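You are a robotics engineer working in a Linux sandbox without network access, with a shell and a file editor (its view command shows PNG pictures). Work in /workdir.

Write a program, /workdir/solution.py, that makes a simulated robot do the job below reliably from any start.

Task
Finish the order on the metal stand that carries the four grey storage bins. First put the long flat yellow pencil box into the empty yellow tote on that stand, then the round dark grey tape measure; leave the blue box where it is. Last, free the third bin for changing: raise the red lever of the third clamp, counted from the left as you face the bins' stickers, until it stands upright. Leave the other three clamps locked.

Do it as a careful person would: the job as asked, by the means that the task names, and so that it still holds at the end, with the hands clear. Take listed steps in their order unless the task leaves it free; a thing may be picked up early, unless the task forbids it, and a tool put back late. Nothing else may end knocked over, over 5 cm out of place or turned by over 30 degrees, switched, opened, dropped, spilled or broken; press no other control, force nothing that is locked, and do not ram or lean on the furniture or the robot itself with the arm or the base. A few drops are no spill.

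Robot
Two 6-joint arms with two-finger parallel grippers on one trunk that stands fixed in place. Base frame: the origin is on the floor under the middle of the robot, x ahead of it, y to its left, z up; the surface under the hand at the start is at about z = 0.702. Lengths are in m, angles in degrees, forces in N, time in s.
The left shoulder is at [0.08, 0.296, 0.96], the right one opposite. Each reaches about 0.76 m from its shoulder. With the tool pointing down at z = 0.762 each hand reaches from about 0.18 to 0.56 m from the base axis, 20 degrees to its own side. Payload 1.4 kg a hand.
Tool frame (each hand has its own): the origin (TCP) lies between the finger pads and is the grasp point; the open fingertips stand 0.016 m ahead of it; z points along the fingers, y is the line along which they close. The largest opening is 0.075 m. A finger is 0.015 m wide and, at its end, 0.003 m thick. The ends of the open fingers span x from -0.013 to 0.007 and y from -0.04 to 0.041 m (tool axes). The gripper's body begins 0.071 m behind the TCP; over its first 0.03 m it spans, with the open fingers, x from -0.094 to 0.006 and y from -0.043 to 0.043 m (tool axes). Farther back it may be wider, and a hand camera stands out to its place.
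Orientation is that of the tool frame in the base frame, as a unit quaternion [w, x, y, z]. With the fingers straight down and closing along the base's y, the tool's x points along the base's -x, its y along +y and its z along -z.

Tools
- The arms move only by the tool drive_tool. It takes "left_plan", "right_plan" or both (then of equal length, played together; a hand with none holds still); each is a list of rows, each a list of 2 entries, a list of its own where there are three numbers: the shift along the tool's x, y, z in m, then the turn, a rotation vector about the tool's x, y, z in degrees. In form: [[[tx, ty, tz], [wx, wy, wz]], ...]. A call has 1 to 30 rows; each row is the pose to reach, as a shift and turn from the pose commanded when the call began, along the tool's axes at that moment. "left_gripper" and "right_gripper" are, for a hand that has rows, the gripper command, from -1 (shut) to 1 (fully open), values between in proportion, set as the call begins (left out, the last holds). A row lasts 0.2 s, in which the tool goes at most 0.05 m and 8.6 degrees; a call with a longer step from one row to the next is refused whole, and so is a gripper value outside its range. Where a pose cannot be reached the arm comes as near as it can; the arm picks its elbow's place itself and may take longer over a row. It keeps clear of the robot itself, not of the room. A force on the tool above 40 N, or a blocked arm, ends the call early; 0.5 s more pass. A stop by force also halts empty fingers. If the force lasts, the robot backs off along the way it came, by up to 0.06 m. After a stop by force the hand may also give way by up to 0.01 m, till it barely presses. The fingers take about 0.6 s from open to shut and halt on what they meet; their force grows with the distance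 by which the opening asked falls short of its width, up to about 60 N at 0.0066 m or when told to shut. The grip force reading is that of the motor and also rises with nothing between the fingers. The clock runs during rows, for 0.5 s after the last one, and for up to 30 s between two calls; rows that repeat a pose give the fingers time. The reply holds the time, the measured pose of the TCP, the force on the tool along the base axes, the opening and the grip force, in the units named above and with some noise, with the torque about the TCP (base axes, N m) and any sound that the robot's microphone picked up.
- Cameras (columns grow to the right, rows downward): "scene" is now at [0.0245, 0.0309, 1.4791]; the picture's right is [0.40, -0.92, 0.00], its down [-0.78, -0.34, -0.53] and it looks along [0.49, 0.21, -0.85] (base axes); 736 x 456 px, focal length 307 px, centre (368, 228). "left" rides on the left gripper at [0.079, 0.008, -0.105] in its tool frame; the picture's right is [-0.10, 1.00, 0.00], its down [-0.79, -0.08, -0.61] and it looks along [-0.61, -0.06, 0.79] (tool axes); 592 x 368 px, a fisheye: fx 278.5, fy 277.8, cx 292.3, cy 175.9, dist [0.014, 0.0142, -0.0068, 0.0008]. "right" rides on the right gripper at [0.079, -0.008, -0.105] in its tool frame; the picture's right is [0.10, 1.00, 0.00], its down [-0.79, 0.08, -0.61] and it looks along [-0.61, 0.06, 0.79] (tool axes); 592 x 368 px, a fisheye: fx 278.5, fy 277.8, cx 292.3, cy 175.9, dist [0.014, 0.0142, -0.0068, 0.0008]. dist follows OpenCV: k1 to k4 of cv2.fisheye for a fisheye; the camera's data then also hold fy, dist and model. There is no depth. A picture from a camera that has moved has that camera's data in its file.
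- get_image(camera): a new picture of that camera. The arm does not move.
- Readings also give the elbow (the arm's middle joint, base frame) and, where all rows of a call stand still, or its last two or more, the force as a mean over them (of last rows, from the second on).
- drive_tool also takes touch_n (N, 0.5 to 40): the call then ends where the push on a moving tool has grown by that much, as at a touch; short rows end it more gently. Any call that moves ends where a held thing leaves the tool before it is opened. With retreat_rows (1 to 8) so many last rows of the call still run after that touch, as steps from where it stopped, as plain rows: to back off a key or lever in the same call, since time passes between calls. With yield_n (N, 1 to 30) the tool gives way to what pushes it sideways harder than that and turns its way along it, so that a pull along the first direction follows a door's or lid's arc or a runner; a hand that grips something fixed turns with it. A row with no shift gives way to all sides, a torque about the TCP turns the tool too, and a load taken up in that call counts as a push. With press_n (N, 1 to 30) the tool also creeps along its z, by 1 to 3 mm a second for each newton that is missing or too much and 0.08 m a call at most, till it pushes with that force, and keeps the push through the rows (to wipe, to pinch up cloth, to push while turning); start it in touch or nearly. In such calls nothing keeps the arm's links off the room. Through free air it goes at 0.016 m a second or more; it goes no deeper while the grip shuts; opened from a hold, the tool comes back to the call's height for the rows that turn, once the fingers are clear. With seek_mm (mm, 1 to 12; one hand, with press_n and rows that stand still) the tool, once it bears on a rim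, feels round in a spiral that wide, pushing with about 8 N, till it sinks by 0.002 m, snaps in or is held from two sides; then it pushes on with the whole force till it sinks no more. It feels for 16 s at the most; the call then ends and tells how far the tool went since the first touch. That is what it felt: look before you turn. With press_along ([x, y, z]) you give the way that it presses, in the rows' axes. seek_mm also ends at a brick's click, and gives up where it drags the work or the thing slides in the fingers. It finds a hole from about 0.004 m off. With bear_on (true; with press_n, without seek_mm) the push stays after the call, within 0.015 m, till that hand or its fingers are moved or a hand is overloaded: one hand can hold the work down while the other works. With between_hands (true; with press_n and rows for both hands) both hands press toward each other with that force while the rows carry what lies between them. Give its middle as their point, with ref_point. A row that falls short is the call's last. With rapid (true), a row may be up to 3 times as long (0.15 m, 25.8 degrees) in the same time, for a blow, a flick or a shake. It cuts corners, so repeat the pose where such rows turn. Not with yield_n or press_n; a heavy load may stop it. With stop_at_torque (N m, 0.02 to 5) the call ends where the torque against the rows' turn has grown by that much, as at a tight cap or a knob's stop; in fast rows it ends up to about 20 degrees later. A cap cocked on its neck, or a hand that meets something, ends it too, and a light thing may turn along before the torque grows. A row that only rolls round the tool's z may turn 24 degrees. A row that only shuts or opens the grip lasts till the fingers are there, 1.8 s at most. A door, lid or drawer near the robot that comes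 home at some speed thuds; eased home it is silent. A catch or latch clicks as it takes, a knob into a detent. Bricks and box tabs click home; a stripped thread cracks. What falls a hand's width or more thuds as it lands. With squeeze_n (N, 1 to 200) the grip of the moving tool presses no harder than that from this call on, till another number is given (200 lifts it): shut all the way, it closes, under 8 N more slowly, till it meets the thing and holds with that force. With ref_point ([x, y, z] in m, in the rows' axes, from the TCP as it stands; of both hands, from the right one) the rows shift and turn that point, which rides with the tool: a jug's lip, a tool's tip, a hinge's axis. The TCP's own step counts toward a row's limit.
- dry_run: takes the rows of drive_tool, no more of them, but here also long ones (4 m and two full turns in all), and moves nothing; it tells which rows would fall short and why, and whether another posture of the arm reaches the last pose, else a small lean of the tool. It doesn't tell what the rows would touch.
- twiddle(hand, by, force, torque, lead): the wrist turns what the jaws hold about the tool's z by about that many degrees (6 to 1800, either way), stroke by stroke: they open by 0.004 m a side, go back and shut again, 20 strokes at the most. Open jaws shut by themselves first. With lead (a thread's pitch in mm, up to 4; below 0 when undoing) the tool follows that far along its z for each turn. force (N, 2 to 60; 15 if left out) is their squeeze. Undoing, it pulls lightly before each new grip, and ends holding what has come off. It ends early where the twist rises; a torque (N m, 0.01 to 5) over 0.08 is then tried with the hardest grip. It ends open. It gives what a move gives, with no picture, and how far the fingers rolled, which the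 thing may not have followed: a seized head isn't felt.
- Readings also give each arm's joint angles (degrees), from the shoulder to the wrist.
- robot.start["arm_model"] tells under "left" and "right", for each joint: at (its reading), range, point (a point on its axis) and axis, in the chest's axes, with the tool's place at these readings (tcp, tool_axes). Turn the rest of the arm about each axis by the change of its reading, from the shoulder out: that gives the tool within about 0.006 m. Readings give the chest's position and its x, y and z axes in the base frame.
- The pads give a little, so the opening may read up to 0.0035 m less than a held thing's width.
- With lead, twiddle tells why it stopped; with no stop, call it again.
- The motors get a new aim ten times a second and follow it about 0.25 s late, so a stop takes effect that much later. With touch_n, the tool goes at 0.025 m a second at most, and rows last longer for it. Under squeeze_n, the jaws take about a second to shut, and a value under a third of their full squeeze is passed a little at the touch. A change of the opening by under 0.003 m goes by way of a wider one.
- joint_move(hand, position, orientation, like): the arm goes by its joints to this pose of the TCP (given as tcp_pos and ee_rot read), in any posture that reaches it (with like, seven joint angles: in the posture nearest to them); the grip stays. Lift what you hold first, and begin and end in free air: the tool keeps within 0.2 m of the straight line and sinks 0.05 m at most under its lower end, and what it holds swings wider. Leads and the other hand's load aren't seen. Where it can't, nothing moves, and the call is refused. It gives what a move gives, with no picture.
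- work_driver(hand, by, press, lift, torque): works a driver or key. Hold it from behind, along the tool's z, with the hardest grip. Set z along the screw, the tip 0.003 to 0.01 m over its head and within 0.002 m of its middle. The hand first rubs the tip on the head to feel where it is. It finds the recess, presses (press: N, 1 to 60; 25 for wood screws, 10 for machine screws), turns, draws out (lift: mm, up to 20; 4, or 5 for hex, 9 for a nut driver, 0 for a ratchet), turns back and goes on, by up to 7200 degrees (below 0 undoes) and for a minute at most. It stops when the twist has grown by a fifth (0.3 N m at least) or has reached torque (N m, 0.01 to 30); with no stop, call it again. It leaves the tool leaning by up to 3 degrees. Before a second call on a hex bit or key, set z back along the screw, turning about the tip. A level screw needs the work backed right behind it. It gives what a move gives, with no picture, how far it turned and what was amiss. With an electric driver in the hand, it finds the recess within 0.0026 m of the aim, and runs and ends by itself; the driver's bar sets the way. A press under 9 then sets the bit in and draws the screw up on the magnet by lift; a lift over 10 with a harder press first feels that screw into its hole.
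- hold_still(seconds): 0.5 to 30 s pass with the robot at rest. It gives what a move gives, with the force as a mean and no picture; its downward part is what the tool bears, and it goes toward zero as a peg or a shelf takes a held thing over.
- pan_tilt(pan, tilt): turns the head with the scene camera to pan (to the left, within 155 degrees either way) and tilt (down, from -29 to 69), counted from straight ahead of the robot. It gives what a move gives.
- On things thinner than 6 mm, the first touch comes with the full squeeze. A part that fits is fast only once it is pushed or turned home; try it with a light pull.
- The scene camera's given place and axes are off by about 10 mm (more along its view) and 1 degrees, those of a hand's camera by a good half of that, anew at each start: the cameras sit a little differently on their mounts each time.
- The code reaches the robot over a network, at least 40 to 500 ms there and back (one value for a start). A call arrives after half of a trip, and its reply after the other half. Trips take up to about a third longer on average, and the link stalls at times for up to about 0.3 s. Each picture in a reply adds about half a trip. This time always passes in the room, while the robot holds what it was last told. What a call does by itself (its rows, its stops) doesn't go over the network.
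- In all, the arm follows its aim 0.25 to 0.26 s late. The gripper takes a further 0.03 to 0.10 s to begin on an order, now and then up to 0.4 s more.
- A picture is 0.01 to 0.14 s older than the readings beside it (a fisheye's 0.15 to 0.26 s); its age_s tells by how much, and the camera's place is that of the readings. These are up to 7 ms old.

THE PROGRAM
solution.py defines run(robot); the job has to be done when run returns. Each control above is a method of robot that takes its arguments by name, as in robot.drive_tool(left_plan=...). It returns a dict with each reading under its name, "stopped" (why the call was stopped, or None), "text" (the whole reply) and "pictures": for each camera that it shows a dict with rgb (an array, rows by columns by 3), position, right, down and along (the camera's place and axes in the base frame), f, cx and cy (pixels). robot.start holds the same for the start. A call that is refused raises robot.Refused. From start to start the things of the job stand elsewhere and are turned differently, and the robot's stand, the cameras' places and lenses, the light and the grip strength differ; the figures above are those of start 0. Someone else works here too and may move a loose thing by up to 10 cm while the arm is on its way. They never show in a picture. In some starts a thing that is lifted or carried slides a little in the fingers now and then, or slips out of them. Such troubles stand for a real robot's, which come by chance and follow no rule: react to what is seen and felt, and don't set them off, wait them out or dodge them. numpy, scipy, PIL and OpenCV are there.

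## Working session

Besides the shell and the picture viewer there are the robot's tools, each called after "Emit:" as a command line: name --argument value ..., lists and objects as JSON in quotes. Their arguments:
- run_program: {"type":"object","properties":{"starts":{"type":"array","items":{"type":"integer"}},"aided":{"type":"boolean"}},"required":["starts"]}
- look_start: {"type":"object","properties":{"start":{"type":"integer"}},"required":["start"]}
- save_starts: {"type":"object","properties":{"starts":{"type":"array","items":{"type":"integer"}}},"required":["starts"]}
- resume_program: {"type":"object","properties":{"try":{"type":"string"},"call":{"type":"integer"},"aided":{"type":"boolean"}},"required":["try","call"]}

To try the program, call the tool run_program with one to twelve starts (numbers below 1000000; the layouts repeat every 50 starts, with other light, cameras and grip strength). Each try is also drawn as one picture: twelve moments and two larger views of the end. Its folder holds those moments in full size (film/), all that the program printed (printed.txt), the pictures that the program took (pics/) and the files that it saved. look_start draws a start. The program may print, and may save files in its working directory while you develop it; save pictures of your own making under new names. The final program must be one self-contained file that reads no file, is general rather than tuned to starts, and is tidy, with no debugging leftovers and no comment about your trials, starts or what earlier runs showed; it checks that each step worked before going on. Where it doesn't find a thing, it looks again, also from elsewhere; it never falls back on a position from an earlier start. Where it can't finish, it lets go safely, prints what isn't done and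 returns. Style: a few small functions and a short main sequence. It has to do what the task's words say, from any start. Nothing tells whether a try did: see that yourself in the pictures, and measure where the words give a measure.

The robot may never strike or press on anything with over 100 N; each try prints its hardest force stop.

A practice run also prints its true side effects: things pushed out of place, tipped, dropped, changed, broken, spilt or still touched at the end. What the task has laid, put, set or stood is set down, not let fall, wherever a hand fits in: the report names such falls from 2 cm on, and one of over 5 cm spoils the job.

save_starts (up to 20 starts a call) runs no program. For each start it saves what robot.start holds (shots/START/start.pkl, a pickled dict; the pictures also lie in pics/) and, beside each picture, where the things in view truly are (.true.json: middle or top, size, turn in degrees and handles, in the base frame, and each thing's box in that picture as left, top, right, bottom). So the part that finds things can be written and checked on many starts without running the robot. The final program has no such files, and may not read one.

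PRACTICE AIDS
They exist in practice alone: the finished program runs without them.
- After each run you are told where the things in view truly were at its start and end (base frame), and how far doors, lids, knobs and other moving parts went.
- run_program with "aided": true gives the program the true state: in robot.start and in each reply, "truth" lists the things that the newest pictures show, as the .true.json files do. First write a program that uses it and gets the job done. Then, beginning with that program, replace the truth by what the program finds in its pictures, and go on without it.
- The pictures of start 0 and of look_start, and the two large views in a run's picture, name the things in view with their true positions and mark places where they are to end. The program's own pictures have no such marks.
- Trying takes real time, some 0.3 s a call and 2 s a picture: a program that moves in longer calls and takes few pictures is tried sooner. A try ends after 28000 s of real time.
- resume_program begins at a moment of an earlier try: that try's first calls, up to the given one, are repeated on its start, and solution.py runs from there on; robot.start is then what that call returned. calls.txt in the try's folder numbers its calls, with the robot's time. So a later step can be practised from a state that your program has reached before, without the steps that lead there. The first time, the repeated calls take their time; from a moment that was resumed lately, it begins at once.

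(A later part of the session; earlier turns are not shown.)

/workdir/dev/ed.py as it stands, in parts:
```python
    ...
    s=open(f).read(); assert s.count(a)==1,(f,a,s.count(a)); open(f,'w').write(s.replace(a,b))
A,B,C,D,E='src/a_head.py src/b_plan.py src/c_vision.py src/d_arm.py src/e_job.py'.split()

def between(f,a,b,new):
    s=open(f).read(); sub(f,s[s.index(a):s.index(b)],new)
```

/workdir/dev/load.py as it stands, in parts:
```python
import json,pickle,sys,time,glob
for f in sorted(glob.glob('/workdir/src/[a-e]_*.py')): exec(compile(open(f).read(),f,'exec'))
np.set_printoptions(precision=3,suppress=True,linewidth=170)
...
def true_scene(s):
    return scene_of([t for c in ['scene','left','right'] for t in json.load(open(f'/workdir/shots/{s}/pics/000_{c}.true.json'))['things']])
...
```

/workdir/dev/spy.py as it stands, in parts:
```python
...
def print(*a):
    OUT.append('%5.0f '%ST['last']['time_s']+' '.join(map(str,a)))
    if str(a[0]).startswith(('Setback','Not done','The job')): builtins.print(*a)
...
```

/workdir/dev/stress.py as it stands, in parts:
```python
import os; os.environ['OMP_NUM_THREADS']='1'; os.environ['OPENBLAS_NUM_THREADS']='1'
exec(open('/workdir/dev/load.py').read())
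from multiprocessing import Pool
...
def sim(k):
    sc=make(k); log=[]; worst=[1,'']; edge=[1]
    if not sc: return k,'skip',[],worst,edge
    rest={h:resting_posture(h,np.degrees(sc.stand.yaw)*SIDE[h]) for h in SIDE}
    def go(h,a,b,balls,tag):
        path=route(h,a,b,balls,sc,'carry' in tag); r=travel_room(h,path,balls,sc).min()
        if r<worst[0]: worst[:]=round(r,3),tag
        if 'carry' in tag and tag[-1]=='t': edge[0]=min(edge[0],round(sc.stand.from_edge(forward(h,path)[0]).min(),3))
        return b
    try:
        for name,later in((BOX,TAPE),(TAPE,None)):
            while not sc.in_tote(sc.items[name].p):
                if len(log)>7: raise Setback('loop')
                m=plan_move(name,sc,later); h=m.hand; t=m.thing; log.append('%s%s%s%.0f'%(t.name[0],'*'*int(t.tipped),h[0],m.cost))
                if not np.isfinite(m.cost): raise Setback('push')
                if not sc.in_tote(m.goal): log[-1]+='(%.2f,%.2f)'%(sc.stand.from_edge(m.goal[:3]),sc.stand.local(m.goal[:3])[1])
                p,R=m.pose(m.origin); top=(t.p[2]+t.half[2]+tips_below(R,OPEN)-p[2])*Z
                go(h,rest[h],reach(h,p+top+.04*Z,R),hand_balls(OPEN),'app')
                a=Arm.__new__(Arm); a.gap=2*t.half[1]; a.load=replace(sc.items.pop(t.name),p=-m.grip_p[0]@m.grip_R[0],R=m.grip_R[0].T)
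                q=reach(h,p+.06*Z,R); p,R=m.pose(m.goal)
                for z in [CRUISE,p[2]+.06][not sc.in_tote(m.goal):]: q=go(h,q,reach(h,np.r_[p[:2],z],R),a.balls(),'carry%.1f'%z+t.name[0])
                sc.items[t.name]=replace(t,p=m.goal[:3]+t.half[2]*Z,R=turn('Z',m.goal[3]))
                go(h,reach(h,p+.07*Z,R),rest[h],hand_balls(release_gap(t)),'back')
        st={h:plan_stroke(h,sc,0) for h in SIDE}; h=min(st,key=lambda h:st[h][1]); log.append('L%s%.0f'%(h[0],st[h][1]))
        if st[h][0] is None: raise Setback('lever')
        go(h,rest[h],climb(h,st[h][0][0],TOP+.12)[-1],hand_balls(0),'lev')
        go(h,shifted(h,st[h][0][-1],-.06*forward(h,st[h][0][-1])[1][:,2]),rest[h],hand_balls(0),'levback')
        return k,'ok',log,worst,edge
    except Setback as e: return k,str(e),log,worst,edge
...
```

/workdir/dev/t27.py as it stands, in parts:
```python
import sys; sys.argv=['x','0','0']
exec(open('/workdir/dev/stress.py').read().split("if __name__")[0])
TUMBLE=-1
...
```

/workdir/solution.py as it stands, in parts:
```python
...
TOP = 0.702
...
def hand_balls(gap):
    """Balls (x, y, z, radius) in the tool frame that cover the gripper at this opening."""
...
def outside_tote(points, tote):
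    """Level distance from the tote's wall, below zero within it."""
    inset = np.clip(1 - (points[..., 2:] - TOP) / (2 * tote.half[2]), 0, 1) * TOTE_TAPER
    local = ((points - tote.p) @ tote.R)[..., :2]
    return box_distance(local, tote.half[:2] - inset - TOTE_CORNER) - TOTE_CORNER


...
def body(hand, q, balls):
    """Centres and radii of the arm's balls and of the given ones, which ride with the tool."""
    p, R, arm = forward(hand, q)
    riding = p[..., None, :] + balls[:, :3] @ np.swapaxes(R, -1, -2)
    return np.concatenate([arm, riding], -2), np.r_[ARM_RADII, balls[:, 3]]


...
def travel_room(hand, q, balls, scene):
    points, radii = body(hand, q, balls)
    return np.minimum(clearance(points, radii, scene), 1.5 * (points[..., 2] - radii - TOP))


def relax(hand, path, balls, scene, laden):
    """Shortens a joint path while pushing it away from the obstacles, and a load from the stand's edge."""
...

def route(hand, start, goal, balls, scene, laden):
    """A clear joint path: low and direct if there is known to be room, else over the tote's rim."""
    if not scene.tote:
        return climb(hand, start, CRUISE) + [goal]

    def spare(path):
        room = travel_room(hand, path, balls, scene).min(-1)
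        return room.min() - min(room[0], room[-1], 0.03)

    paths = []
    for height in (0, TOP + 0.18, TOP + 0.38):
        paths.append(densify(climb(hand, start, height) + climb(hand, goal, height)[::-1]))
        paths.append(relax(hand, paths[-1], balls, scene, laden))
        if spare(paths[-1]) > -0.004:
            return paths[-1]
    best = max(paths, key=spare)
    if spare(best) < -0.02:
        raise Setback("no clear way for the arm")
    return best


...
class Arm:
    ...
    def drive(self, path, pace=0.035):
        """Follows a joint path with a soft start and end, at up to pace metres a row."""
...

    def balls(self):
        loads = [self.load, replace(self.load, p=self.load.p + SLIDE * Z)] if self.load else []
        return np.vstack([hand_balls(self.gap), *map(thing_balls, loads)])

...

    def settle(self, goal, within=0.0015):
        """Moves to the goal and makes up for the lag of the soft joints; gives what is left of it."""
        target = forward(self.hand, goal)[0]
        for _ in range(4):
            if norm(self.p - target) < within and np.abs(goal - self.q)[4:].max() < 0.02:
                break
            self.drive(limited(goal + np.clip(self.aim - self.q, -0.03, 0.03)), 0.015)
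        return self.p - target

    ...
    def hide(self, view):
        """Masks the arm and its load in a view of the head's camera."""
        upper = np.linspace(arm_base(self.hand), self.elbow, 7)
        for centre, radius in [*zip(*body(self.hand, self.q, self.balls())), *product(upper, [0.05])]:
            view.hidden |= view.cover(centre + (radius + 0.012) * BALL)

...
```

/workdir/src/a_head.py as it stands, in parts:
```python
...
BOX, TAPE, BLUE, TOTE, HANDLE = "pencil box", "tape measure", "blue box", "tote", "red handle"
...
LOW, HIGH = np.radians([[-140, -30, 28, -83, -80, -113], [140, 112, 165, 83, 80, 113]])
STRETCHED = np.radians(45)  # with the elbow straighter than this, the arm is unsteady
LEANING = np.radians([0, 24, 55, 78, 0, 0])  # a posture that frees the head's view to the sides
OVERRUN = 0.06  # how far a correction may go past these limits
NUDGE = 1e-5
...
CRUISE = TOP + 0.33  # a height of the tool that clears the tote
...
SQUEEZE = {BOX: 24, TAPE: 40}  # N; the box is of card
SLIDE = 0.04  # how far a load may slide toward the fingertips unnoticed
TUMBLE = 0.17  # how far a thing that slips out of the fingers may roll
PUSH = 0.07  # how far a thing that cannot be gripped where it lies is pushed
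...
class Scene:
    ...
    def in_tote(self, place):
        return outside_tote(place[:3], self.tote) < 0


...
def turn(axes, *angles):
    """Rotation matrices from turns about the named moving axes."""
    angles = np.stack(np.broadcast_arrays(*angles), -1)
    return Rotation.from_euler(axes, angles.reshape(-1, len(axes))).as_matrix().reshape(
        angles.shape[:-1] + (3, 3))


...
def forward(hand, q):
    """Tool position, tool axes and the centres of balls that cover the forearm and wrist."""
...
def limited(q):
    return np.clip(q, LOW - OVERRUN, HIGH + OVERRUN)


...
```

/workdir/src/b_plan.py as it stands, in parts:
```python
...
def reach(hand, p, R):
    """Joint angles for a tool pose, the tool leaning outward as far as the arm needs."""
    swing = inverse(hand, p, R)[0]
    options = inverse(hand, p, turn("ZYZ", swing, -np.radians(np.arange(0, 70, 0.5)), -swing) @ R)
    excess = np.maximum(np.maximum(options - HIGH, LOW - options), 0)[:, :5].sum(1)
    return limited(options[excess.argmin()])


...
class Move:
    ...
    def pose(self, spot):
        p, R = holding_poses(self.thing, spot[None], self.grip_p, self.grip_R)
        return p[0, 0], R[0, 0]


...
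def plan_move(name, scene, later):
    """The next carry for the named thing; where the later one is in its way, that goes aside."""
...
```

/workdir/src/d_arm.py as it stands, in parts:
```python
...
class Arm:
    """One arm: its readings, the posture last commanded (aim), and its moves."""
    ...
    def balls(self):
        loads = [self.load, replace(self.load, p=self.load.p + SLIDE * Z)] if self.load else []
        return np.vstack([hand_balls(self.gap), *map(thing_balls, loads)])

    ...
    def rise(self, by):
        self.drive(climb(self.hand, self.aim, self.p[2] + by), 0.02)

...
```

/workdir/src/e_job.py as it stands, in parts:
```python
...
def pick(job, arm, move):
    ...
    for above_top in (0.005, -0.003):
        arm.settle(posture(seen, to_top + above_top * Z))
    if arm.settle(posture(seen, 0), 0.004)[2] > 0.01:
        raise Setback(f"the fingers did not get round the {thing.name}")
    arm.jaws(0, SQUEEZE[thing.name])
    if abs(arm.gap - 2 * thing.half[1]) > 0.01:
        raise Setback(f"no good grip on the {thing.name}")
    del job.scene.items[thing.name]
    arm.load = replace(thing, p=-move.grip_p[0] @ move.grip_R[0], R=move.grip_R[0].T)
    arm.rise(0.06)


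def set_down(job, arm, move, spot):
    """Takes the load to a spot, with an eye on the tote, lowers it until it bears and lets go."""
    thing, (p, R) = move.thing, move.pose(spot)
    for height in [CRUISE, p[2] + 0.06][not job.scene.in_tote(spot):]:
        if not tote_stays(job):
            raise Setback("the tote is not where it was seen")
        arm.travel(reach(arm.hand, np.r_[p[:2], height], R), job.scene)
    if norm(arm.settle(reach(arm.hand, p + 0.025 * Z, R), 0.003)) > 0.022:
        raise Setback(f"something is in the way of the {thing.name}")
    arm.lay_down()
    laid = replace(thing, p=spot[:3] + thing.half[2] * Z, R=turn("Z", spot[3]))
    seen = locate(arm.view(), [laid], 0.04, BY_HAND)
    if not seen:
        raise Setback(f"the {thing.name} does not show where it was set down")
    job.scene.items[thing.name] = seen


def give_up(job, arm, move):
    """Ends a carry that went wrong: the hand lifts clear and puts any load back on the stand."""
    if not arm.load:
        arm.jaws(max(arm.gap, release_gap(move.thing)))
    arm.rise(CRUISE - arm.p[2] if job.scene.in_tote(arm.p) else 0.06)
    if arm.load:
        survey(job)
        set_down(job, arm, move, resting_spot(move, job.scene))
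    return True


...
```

```bash
cd /workdir && cat dev/ed.py dev/load.py | head -40; python3 - <<'E'
def sub(f,a,b):
    f='/workdir/src/'+f; s=open(f).read(); assert s.count(a)==1,(f,a,s.count(a)); open(f,'w').write(s.replace(a,b))
sub('a_head.py','''SLIDE = 0.04  # how far a load may slide toward the fingertips unnoticed
''','''SLIDE = 0.06  # how far a load may slide down in the fingers unnoticed
HOVER = SLIDE + 0.02  # the height under which a load only goes straight up or down
''')
sub('a_head.py','''the arm is unsteady
''','''the arm is unsteady
TAUT = np.radians(36)  # and straighter than this, the joints' friction reads as a large force
''')
sub('b_plan.py','''    return limited(options[excess.argmin()])''','''    return limited(options[(excess + 0.2 * np.maximum(TAUT - options[:, 2], 0)).argmin()])''')
sub('d_arm.py','''p=self.load.p + SLIDE * Z)]''','''p=self.load.p - SLIDE * self.R[2])]''')
sub('e_job.py','''R=move.grip_R[0].T)
    arm.rise(0.06)''','''R=move.grip_R[0].T)
    arm.rise(HOVER)''')
sub('e_job.py','''[CRUISE, p[2] + 0.06]''','''[CRUISE, p[2] + HOVER]''')
sub('e_job.py','''in_tote(arm.p) else 0.06)''','''in_tote(arm.p) else HOVER)''')
E
cat src/[a-e]_*.py > solution.py
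python3 - <<'E'
s=open('/workdir/dev/stress.py').read()
s=s.replace("q=reach(h,p+.06*Z,R); p,R=m.pose(m.goal)","q=reach(h,p+HOVER*Z,R); a.R=forward(h,q)[1]; p,R=m.pose(m.goal)").replace("[CRUISE,p[2]+.06]","[CRUISE,p[2]+HOVER]")
open('/workdir/dev/stress.py','w').write(s)
E
time python3 dev/stress.py 0 50 | cut -c1-120
```

```text
import os; os.chdir('/workdir')
def sub(f,a,b):
    s=open(f).read(); assert s.count(a)==1,(f,a,s.count(a)); open(f,'w').write(s.replace(a,b))
A,B,C,D,E='src/a_head.py src/b_plan.py src/c_vision.py src/d_arm.py src/e_job.py'.split()

def between(f,a,b,new):
    s=open(f).read(); sub(f,s[s.index(a):s.index(b)],new)
import json,pickle,sys,time,glob
for f in sorted(glob.glob('/workdir/src/[a-e]_*.py')): exec(compile(open(f).read(),f,'exec'))
np.set_printoptions(precision=3,suppress=True,linewidth=170)
NAMES={'pencil box':BOX,'tape measure':TAPE,'stationery box':BLUE,'spare tote':TOTE}
def scene_of(L):
    T={t['name']:t for t in L}
    piv=None
    for n,dy in(('third clamp lever',0),('fourth clamp lever',.484)):
        if n in T and piv is None:
            y=np.arctan2(-T[n]['axis'][0],T[n]['axis'][1]); piv=Stand(*(T[n]['pivot']+turn('Z',y)@Y*dy)[:2],y)
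    it={v:Thing(v,np.array(T[k]['centre']),turn('Z',np.radians(T[k]['yaw'])),np.array(HALF_SIZE[v])) for k,v in NAMES.items() if k in T}
    return Scene(piv,it.pop(TOTE,None),it)
def true_scene(s):
    return scene_of([t for c in ['scene','left','right'] for t in json.load(open(f'/workdir/shots/{s}/pics/000_{c}.true.json'))['things']])
def rpose(rep,h):
    return np.array(rep[h+'_tcp_pos']),Rotation.from_quat(np.roll(rep[h+'_ee_rot'],-1)).as_matrix()
def start(s): return pickle.load(open(f'/workdir/shots/{s}/start.pkl','rb'))
def logs(pat): 
    for f in sorted(glob.glob(f'/workdir/runs/{pat}/log.pkl')):
        L=pickle.load(open(f,'rb')); m,pv=calibrate_head([masked(e) for e in L if e['tag'].startswith('get_bear')])
        for e in L: e['run']=f.split('/')[-2]; e['mount']=m; e['pivot']=pv; yield e
def sheet(ims,cols,out='/workdir/dev/z.png'):
    ims=list(ims)
    while len(ims)%cols: ims.append(ims[0]*0)
    cv2.imwrite(out,np.vstack([np.hstack(ims[i:i+cols]) for i in range(0,len(ims),cols)]))
def bgr(v,g=1): return np.ascontiguousarray(np.clip((v.rgb[...,::-1]/255)**g*255,0,255).astype(np.uint8))

def arm_of(l,h):
    a=Arm.__new__(Arm); a.hand=h; a.load=None; a.note(l); return a

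def masked(e,mount=np.zeros(6)):
    v=View(e['pic'],mount); v.hidden|=v.cover(PLATE + PLATE_HALF * grid((-1, 1), (-1, 1), (-1, 1)), 3)
    for h in SIDE: arm_of(e['last'],h).hide(v)
50 ok of 50
0 ok tr0(0.17,-0.40) pr7(0.09,0.03) pl2 tr7(0.15,0.03) tl3 Lr14 0.024 carry0.8t edge 0.099
1 ok pr6(0.19,-0.05) pl2 tl4 Lr13 0.02 back edge 0.076
2 ok tr1(0.15,-0.50) pr7(0.07,-0.02) pl3 tr11(0.09,-0.02) tl6 Lr14 0.02 back edge 0.09
3 ok pl6 tl2 Lr11 0.027 app edge 0.034
4 ok pr7 tl6 Lr15 0.017 app edge 0.114
5 ok pr5(0.13,0.08) pl2 tl4 Lr13 0.029 carry1.0t edge 0.117
6 ok pr9(0.13,-0.05) pl2 tl3 Lr13 -0.007 carry0.8p edge 0.034
7 ok pr6(0.09,-0.07) pl3 tl1 Lr11 0.029 carry1.0t edge 0.157
8 ok pr8(0.07,-0.07) pl2 tr6(0.09,-0.02) tl1 Lr13 0.018 carry0.8p edge 0.09
9 ok pr9(0.19,-0.02) pl5 tl2 Lr11 0.026 back edge 0.1
10 ok tr1(0.17,-0.50) pr8(0.11,-0.07) pl5 tr8(0.13,-0.07) tl4 Lr13 0.021 carry0.8t edge 0.127
11 ok pr6(0.13,0.05) pl2 tr6(0.11,0.05) tl1 Lr13 0.028 carry0.8t edge 0.11
12 ok tr0(0.17,-0.40) pr8(0.13,0.00) pl4 tr7(0.13,-0.02) tl4 Lr14 0.021 carry0.8t edge 0.099
13 ok pr5(0.15,0.08) pl2 tl4 Lr13 0.03 carry1.0t edge 0.073
14 ok pr7(0.15,-0.12) pl3 tl1 Lr13 0.023 carry1.0p edge 0.046
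15 ok pr5(0.11,0.08) pl2 tl5 Lr13 0.024 carry0.8t edge 0.109
16 ok pr15(0.09,-0.05) pl7 tr7(0.13,-0.07) tl4 Lr18 0.026 back edge 0.129
17 ok pl5 tr6(0.09,0.03) tl1 Lr12 0.018 carry0.8p edge 0.023
18 ok pr9(0.13,0.00) pl4 tr8(0.11,0.00) tl4 Lr14 0.024 carry0.8t edge 0.11
19 ok pl6 tr17(0.13,0.00) tl7 Lr14 -0.002 carry0.8t edge 0.13
20 ok pr6(0.17,0.00) pl3 tl2 Lr13 -0.011 carry0.8p edge 0.06
21 ok tr0(0.17,-0.42) pr10(0.13,-0.05) pl7 tr10(0.13,-0.05) tl7 Lr14 0.022 carry0.8t edge 0.108
22 ok pr5(0.09,-0.02) pl2 tr7(0.07,-0.02) tl1 Lr13 0.024 app edge 0.07
23 ok pr6(0.11,0.05) pl2 tl1 Lr14 0.025 carry0.8t edge 0.052
24 ok pr4 tr6 Lr22 0.015 carry0.8t edge 0.086
25 ok pr6(0.07,0.10) pl2 tr6(0.09,0.03) tl1 Lr12 0.029 carry0.8t edge 0.09
26 ok tr0(0.17,-0.40) pr8(0.09,0.03) pl4 tr9(0.07,0.10) tl3 Lr14 0.027 back edge 0.07
27 ok tr1(0.17,-0.40) pr7(0.13,-0.02) pl3 tr8(0.13,-0.05) tl4 Lr14 0.024 carry0.8t edge 0.084
28 ok pr2 tr7 Lr11 0.02 carry0.8t edge 0.194
29 ok pr5(0.09,-0.02) pl2 tr5(0.13,-0.02) tl1 Lr11 0.029 carry0.8p edge 0.13
30 ok pr9(0.13,0.05) pl4 tl2 Lr16 0.029 carry1.0t edge 0.13
31 ok pl5 tr8(0.11,-0.10) tl4 Lr18 0.021 carry0.8t edge 0.11
32 ok pr8 tl1 Lr13 0.01 carry0.8p edge 0.098
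33 ok pl3 tl1 Lr13 0.029 carry1.0t edge 0.123
34 ok tr1(0.19,-0.35) pr8(0.09,-0.02) pl5 tr6(0.11,-0.05) tl2 Lr12 0.016 carry0.8p edge 0.059
35 ok tr2(0.17,-0.37) pr10(0.13,-0.10) pl5 tr10(0.13,-0.07) tl7 Lr16 -0.008 carry0.8p edge 0.118
36 ok pr10(0.07,-0.10) pl4 tl7 Lr16 0.014 carry0.8p edge 0.084
37 ok pr8(0.11,-0.05) pl4 tl5 Lr12 0.025 back edge 0.094
38 ok pr5(0.13,0.03) pl2 tr9(0.07,-0.02) tl1 Lr13 -0.021 carry0.8p edge 0.07
39 ok pr8(0.13,-0.05) pl4 tr5(0.13,0.10) tl1 Lr14 0.021 carry0.8p edge 0.093
40 ok pr5 tr6(0.09,-0.02) tl1 Lr13 0.027 back edge 0.081
41 ok pr3 tl6 Lr11 0.028 carry0.8t edge 0.095
42 ok pr7(0.13,0.00) pl3 tl6 Lr12 0.014 carry0.8t edge 0.048
43 ok pr5(0.13,0.13) pl2 tr5(0.13,0.13) tl1 Lr12 0.028 carry0.8t edge 0.066
44 ok pr5 tr1 Lr13 0.028 carry0.8t edge 0.065
45 ok pr8 tl4 Lr11 0.022 back edge 0.082
46 ok pl3 tl1 Lr11 0.029 carry0.8p edge 0.04
47 ok pr9(0.07,-0.10) pl4 tl7 Lr16 0.016 carry1.0p edge 0.153
48 ok pr6 tr3 Lr12 0.022 carry0.8t edge 0.125
49 ok pr2 tr3 Lr11 0.024 carry0.8t edge 0.148
real	7m4.194s
user	12m52.932s
sys	0m56.108s
```

```bash
cd /workdir && python3 - <<'EOF'
exec(open('/workdir/dev/ed.py').read())
sub(A,'''HOVER = SLIDE + 0.02  # the height under which a load only goes straight up or down
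''','')
sub(E,'arm.rise(HOVER)','arm.rise(0.06)'); sub(E,'p[2] + HOVER','p[2] + 0.06'); sub(E,'else HOVER)','else 0.06)')
between(D,'    def balls(self):','    def settle(','''    def parts(self):
        """The balls of the hand, and of any load both as it was gripped and slid down."""
        load = self.load
        loads = [load, replace(load, p=load.p - SLIDE * load.R[:, 2])] if load else []
        return [hand_balls(self.gap), *map(thing_balls, loads)]

    def travel(self, goal, scene):
        self.drive(route(self.hand, self.aim, goal, self.parts(), scene, bool(self.load)))

''')
sub(D,'''        for centre, radius in [*zip(*body(self.hand, self.q, self.balls())), *product(upper, [0.05])]:
''','''        lower = body(self.hand, self.q, np.vstack(self.parts()))
        for centre, radius in [*zip(*lower), *product(upper, [0.05])]:
''')
sub(B,'def route(hand, start, goal, balls, scene, laden):','def route(hand, start, goal, parts, scene, laden):')
sub(B,'''        room = travel_room(hand, path, balls, scene).min(-1)
        return room.min() - min(room[0], room[-1], 0.03)
''','''        rooms = [travel_room(hand, path, balls, scene).min(-1) for balls in parts]
        return min(room.min() - min(room[0], room[-1], 0.03) for room in rooms)
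''')
sub(B,'relax(hand, paths[-1], balls, scene, laden)','relax(hand, paths[-1], np.vstack(parts), scene, laden)')
S='dev/stress.py'
sub(S,"q=reach(h,p+HOVER*Z,R); a.R=forward(h,q)[1]; p,R=m.pose(m.goal)","q=reach(h,p+.06*Z,R); p,R=m.pose(m.goal)"); sub(S,"[CRUISE,p[2]+HOVER]","[CRUISE,p[2]+.06]")
sub(S,"a.balls()","a.parts()")
sub(S,"path=route(h,a,b,balls,sc,'carry' in tag); r=travel_room(h,path,balls,sc).min()",
 """parts=balls if 'carry' in tag else [balls]
        path=route(h,a,b,parts,sc,'carry' in tag); r=travel_room(h,path,np.vstack(parts[:2]),sc).min()
        if 'carry' in tag:
            rooms=[travel_room(h,path,x,sc).min(-1) for x in parts]; sp=min(x.min()-min(x[0],x[-1],.03) for x in rooms)
            if sp<-.004: log.append('SPARE%.3f'%sp)
        if 'carry1.0' in tag:
            pts,rad=body(h,path,parts[1]); pts=pts[:,8:]; m=np.abs(outside_tote(pts+.3*Z,sc.tote))<rad[-1]
            log.append('rim%.0f'%(1000*(pts[m][:,2].min()-rad[-1]-TOP-.24)))""")
EOF
cat src/[a-e]_*.py > solution.py; grep -n "\.balls()" solution.py; diff dev/solution_067.py solution.py; timeout 570 python3 dev/stress.py 0 50 | cut -c1-130 | sed -E 's/\([-0-9.,]*\)//g'
```

```text
40a41
> TAUT = np.radians(36)  # and straighter than this, the joints' friction reads as a large force
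53c54
< SLIDE = 0.04  # how far a load may slide toward the fingertips unnoticed
---
> SLIDE = 0.06  # how far a load may slide down in the fingers unnoticed
308c309
<     return limited(options[excess.argmin()])
---
>     return limited(options[(excess + 0.2 * np.maximum(TAUT - options[:, 2], 0)).argmin()])
366c367
< def route(hand, start, goal, balls, scene, laden):
---
> def route(hand, start, goal, parts, scene, laden):
372,373c373,374
<         room = travel_room(hand, path, balls, scene).min(-1)
<         return room.min() - min(room[0], room[-1], 0.03)
---
>         rooms = [travel_room(hand, path, balls, scene).min(-1) for balls in parts]
>         return min(room.min() - min(room[0], room[-1], 0.03) for room in rooms)
378c379
<         paths.append(relax(hand, paths[-1], balls, scene, laden))
---
>         paths.append(relax(hand, paths[-1], np.vstack(parts), scene, laden))
979,981c980,984
<     def balls(self):
<         loads = [self.load, replace(self.load, p=self.load.p + SLIDE * Z)] if self.load else []
<         return np.vstack([hand_balls(self.gap), *map(thing_balls, loads)])
---
>     def parts(self):
>         """The balls of the hand, and of any load both as it was gripped and slid down."""
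>         load = self.load
>         loads = [load, replace(load, p=load.p - SLIDE * load.R[:, 2])] if load else []
>         return [hand_balls(self.gap), *map(thing_balls, loads)]
984c987
<         self.drive(route(self.hand, self.aim, goal, self.balls(), scene, bool(self.load)))
---
>         self.drive(route(self.hand, self.aim, goal, self.parts(), scene, bool(self.load)))
1038c1041,1042
<         for centre, radius in [*zip(*body(self.hand, self.q, self.balls())), *product(upper, [0.05])]:
---
>         lower = body(self.hand, self.q, np.vstack(self.parts()))
>         for centre, radius in [*zip(*lower), *product(upper, [0.05])]:
50 ok of 50
0 ok tr0 pr7 pl2 rim90 tr7 tl3 rim89 Lr14 0.029 back edge 0.099
1 ok pr6 pl2 rim98 tl4 rim97 Lr13 0.02 back edge 0.076
2 ok tr1 pr7 pl3 rim96 tr11 tl6 rim96 Lr14 0.02 back edge 0.09
3 ok pl6 rim116 tl2 rim87 Lr11 0.027 app edge 0.034
4 ok pr7 rim105 tl6 rim104 Lr15 0.017 app edge 0.114
5 ok pr5 pl2 rim96 tl4 rim99 Lr13 0.034 carry0.8t edge 0.117
6 ok pr9 pl2 rim98 tl3 rim92 Lr13 0.025 back edge 0.034
7 ok pr6 pl3 rim100 tl1 rim98 Lr11 0.032 carry0.8t edge 0.157
8 ok pr8 pl2 rim94 tr6 tl1 rim66 Lr13 0.02 carry0.8p edge 0.09
9 ok pr9 pl5 rim110 tl2 rim85 Lr11 0.026 back edge 0.1
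10 ok tr1 pr8 pl5 rim90 tr8 tl4 rim99 Lr13 0.026 carry0.8t edge 0.127
11 ok pr6 pl2 rim95 tr6 tl1 rim95 Lr13 0.029 carry0.8p edge 0.11
12 ok tr0 pr8 pl4 rim100 tr7 tl4 rim100 Lr14 0.026 carry0.8t edge 0.099
13 ok pr5 pl2 rim100 tl4 rim99 Lr13 0.031 back edge 0.073
14 ok pr7 pl3 rim126 tl1 rim96 Lr13 0.025 app edge 0.046
15 ok pr5 pl2 rim104 tl5 rim76 Lr13 0.034 carry0.8t edge 0.109
16 ok pr15 pl7 rim97 tr7 tl4 rim103 Lr18 0.025 carry0.8t edge 0.129
17 ok pl5 rim109 tr6 tl1 rim87 Lr12 0.021 carry0.8p edge 0.023
18 ok pr9 pl4 rim117 tr8 tl4 rim103 Lr14 0.029 back edge 0.11
19 ok pl6 rim91 tr17 tl7 rim96 Lr14 0.015 carry0.8t edge 0.13
20 ok pr6 pl3 rim102 tl2 rim94 Lr13 0.008 carry0.8p edge 0.06
21 ok tr0 pr10 pl7 rim109 tr10 tl7 rim105 Lr14 0.024 back edge 0.108
22 ok pr5 pl2 rim106 tr7 tl1 rim76 Lr13 0.024 app edge 0.07
23 ok pr6 pl2 rim91 tl1 rim72 Lr14 0.032 carry0.8t edge 0.052
24 ok pr4 rim97 tr6 rim90 Lr22 0.015 carry0.8t edge 0.086
25 ok pr6 pl2 rim91 tr6 tl1 rim83 Lr12 0.034 carry0.8t edge 0.09
26 ok tr0 pr8 pl4 rim100 tr9 tl3 rim95 Lr14 0.026 carry0.8t edge 0.07
27 ok tr1 pr7 pl3 rim68 tr8 tl4 rim105 Lr14 0.029 app edge 0.084
28 ok pr2 rim100 tr7 rim106 Lr11 0.026 back edge 0.194
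29 ok pr5 pl2 rim99 tr5 tl1 rim88 Lr11 0.034 carry0.8t edge 0.13
30 ok pr9 pl4 rim93 tl2 rim91 Lr16 0.031 carry0.8p edge 0.13
31 ok pl5 rim59 tr8 tl4 rim98 Lr18 0.026 app edge 0.11
32 ok pr8 rim67 tl1 rim102 Lr13 0.016 carry0.8p edge 0.098
33 ok pl3 rim112 tl1 rim60 Lr13 0.031 carry1.0t edge 0.123
34 ok tr1 pr8 pl5 rim95 tr6 tl2 rim104 Lr12 0.026 carry0.8p edge 0.059
35 ok tr2 pr10 pl5 rim105 tr10 tl7 rim103 Lr16 0.01 carry0.8p edge 0.118
36 ok pr10 pl4 rim90 tl7 rim68 Lr16 0.019 carry0.8p edge 0.084
37 ok pr8 pl4 rim104 tl5 rim96 Lr12 0.024 carry0.8t edge 0.094
38 ok pr5 pl2 rim94 tr9 tl1 rim81 Lr13 0.003 carry0.8p edge 0.07
39 ok pr8 pl4 rim69 tr5 tl1 rim99 Lr14 0.028 carry0.8p edge 0.093
40 ok pr5 rim105 tr6 tl1 rim81 Lr13 0.026 carry0.8p edge 0.081
41 ok pr3 rim106 tl6 rim69 Lr11 0.025 carry1.0t edge 0.095
42 ok pr7 pl3 rim81 tl6 rim97 Lr12 0.026 carry0.8t edge 0.048
43 ok pr5 pl2 rim95 tr5 tl1 rim90 Lr12 0.032 carry0.8t edge 0.066
44 ok pr5 rim103 tr1 rim104 Lr13 0.032 carry0.8t edge 0.065
45 ok pr8 rim68 tl4 rim102 Lr11 0.022 back edge 0.082
46 ok pl3 rim107 tl1 rim90 Lr11 0.034 carry0.8t edge 0.04
47 ok pr9 pl4 SPARE-0.011 rim93 tl7 rim106 Lr16 0.012 carry1.0p edge 0.153
48 ok pr6 rim98 tr3 rim95 Lr12 0.029 carry0.8t edge 0.125
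49 ok pr2 rim121 tr3 rim102 Lr11 0.029 back edge 0.148
```

```bash
cd /workdir && cat > /tmp/t.py <<'EOF'
exec(open('/workdir/dev/load.py').read())
for k in (38,20,35,47):
    sc=true_scene(k)
    while not sc.in_tote(sc.items[BOX].p):
        m=plan_move(BOX,sc,TAPE); h=m.hand; t=m.thing
        a=Arm.__new__(Arm); a.gap=2*t.half[1]; a.load=replace(sc.items.pop(t.name),p=-m.grip_p[0]@m.grip_R[0],R=m.grip_R[0].T)
        for spot,zs in ((m.origin,[.06]),(m.goal,[.025,.06,.31])):
            p,R=m.pose(spot)
            for z in zs:
                o=[]
                for TAUT in (0,np.radians(36)):
                    q=reach(h,p+z*Z,R); lean=np.degrees(Rotation.from_matrix(forward(h,q)[1].T@R).magnitude())
                    o.append('lean %4.1f elbow %3.0f'%(lean,np.degrees(q[2]))+str(np.array([travel_room(h,q,b,sc).min() for b in a.parts()])))
                if t.name==BOX: print(k,h[0],z,*o)
        sc.items[t.name]=replace(t,p=m.goal[:3]+t.half[2]*Z,R=turn('Z',m.goal[3]))
EOF
python3 /tmp/t.py
```

```text
38 r 0.06 lean  0.0 elbow  40[ 0.085  0.003 -0.026] lean  0.0 elbow  40[ 0.085  0.003 -0.026]
38 r 0.025 lean  0.0 elbow  79[ 0.04   0.038 -0.053] lean  0.0 elbow  79[ 0.04   0.038 -0.053]
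38 r 0.06 lean  0.0 elbow  78[ 0.075  0.075 -0.   ] lean  0.0 elbow  78[ 0.075  0.075 -0.   ]
38 r 0.31 lean 12.5 elbow  52[0.17  0.13  0.098] lean 12.5 elbow  52[0.17  0.13  0.098]
38 l 0.06 lean  0.0 elbow  50[0.092 0.091 0.001] lean  0.0 elbow  50[0.092 0.091 0.001]
38 l 0.025 lean  0.0 elbow  75[ 0.044  0.04  -0.04 ] lean  0.0 elbow  75[ 0.044  0.04  -0.04 ]
38 l 0.06 lean  0.0 elbow  73[0.048 0.043 0.013] lean  0.0 elbow  73[0.048 0.043 0.013]
38 l 0.31 lean  9.5 elbow  29[0.117 0.096 0.054] lean 11.0 elbow  37[0.118 0.095 0.054]
20 r 0.06 lean  0.0 elbow  42[ 0.092  0.008 -0.011] lean  0.0 elbow  42[ 0.092  0.008 -0.011]
20 r 0.025 lean  0.0 elbow  63[ 0.04   0.038 -0.052] lean  0.0 elbow  63[ 0.04   0.038 -0.052]
20 r 0.06 lean  0.0 elbow  62[0.092 0.067 0.   ] lean  0.0 elbow  62[0.092 0.067 0.   ]
20 r 0.31 lean 14.5 elbow  40[0.235 0.169 0.139] lean 14.5 elbow  40[0.235 0.169 0.139]
20 l 0.06 lean  0.0 elbow  52[0.096 0.067 0.001] lean  0.0 elbow  52[0.096 0.067 0.001]
20 l 0.025 lean  0.0 elbow  57[ 0.044  0.04  -0.04 ] lean  0.0 elbow  57[ 0.044  0.04  -0.04 ]
20 l 0.06 lean  0.0 elbow  54[0.047 0.043 0.013] lean  0.0 elbow  54[0.047 0.043 0.013]
20 l 0.31 lean 16.0 elbow  31[0.118 0.09  0.057] lean 17.0 elbow  37[0.118 0.089 0.057]
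35 r 0.06 lean  0.0 elbow  42[ 0.041  0.01  -0.014] lean  0.0 elbow  42[ 0.041  0.01  -0.014]
35 r 0.025 lean  0.0 elbow  84[ 0.045  0.039 -0.051] lean  0.0 elbow  84[ 0.045  0.039 -0.051]
35 r 0.06 lean  0.0 elbow  82[0.051 0.051 0.001] lean  0.0 elbow  82[0.051 0.051 0.001]
35 r 0.31 lean  6.0 elbow  41[0.142 0.1   0.063] lean  6.0 elbow  41[0.142 0.1   0.063]
35 l 0.06 lean  0.0 elbow  51[0.061 0.061 0.001] lean  0.0 elbow  51[0.061 0.061 0.001]
35 l 0.025 lean  0.0 elbow  59[ 0.03  0.04 -0.04] lean  0.0 elbow  59[ 0.03  0.04 -0.04]
35 l 0.06 lean  0.0 elbow  58[0.033 0.043 0.012] lean  0.0 elbow  58[0.033 0.043 0.012]
35 l 0.31 lean 12.5 elbow  31[0.104 0.092 0.059] lean 13.5 elbow  36[0.102 0.092 0.059]
47 r 0.06 lean  0.0 elbow  50[0.096 0.08  0.001] lean  0.0 elbow  50[0.096 0.08  0.001]
47 r 0.025 lean  0.0 elbow 105[ 0.045  0.042 -0.047] lean  0.0 elbow 105[ 0.045  0.042 -0.047]
47 r 0.06 lean  0.0 elbow 104[0.088 0.049 0.005] lean  0.0 elbow 104[0.088 0.049 0.005]
47 r 0.31 lean  0.5 elbow  59[0.164 0.107 0.07 ] lean  0.5 elbow  59[0.164 0.107 0.07 ]
47 l 0.06 lean  0.0 elbow  41[0.023 0.047 0.004] lean  0.0 elbow  41[0.023 0.047 0.004]
47 l 0.025 lean  0.0 elbow  89[ 0.034  0.039 -0.044] lean  0.0 elbow  89[ 0.034  0.039 -0.044]
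47 l 0.06 lean  0.0 elbow  87[0.037 0.042 0.009] lean  0.0 elbow  87[0.037 0.042 0.009]
47 l 0.31 lean  6.5 elbow  47[0.109 0.096 0.064] lean  6.5 elbow  47[0.109 0.096 0.064]
```

```bash
cd /workdir && cp solution.py dev/solution_073.py && awk 'length>112' solution.py; (python3 dev/stress.py 50 110 > /tmp/s1.txt 2>&1 &)
```

```text
(no output)
```

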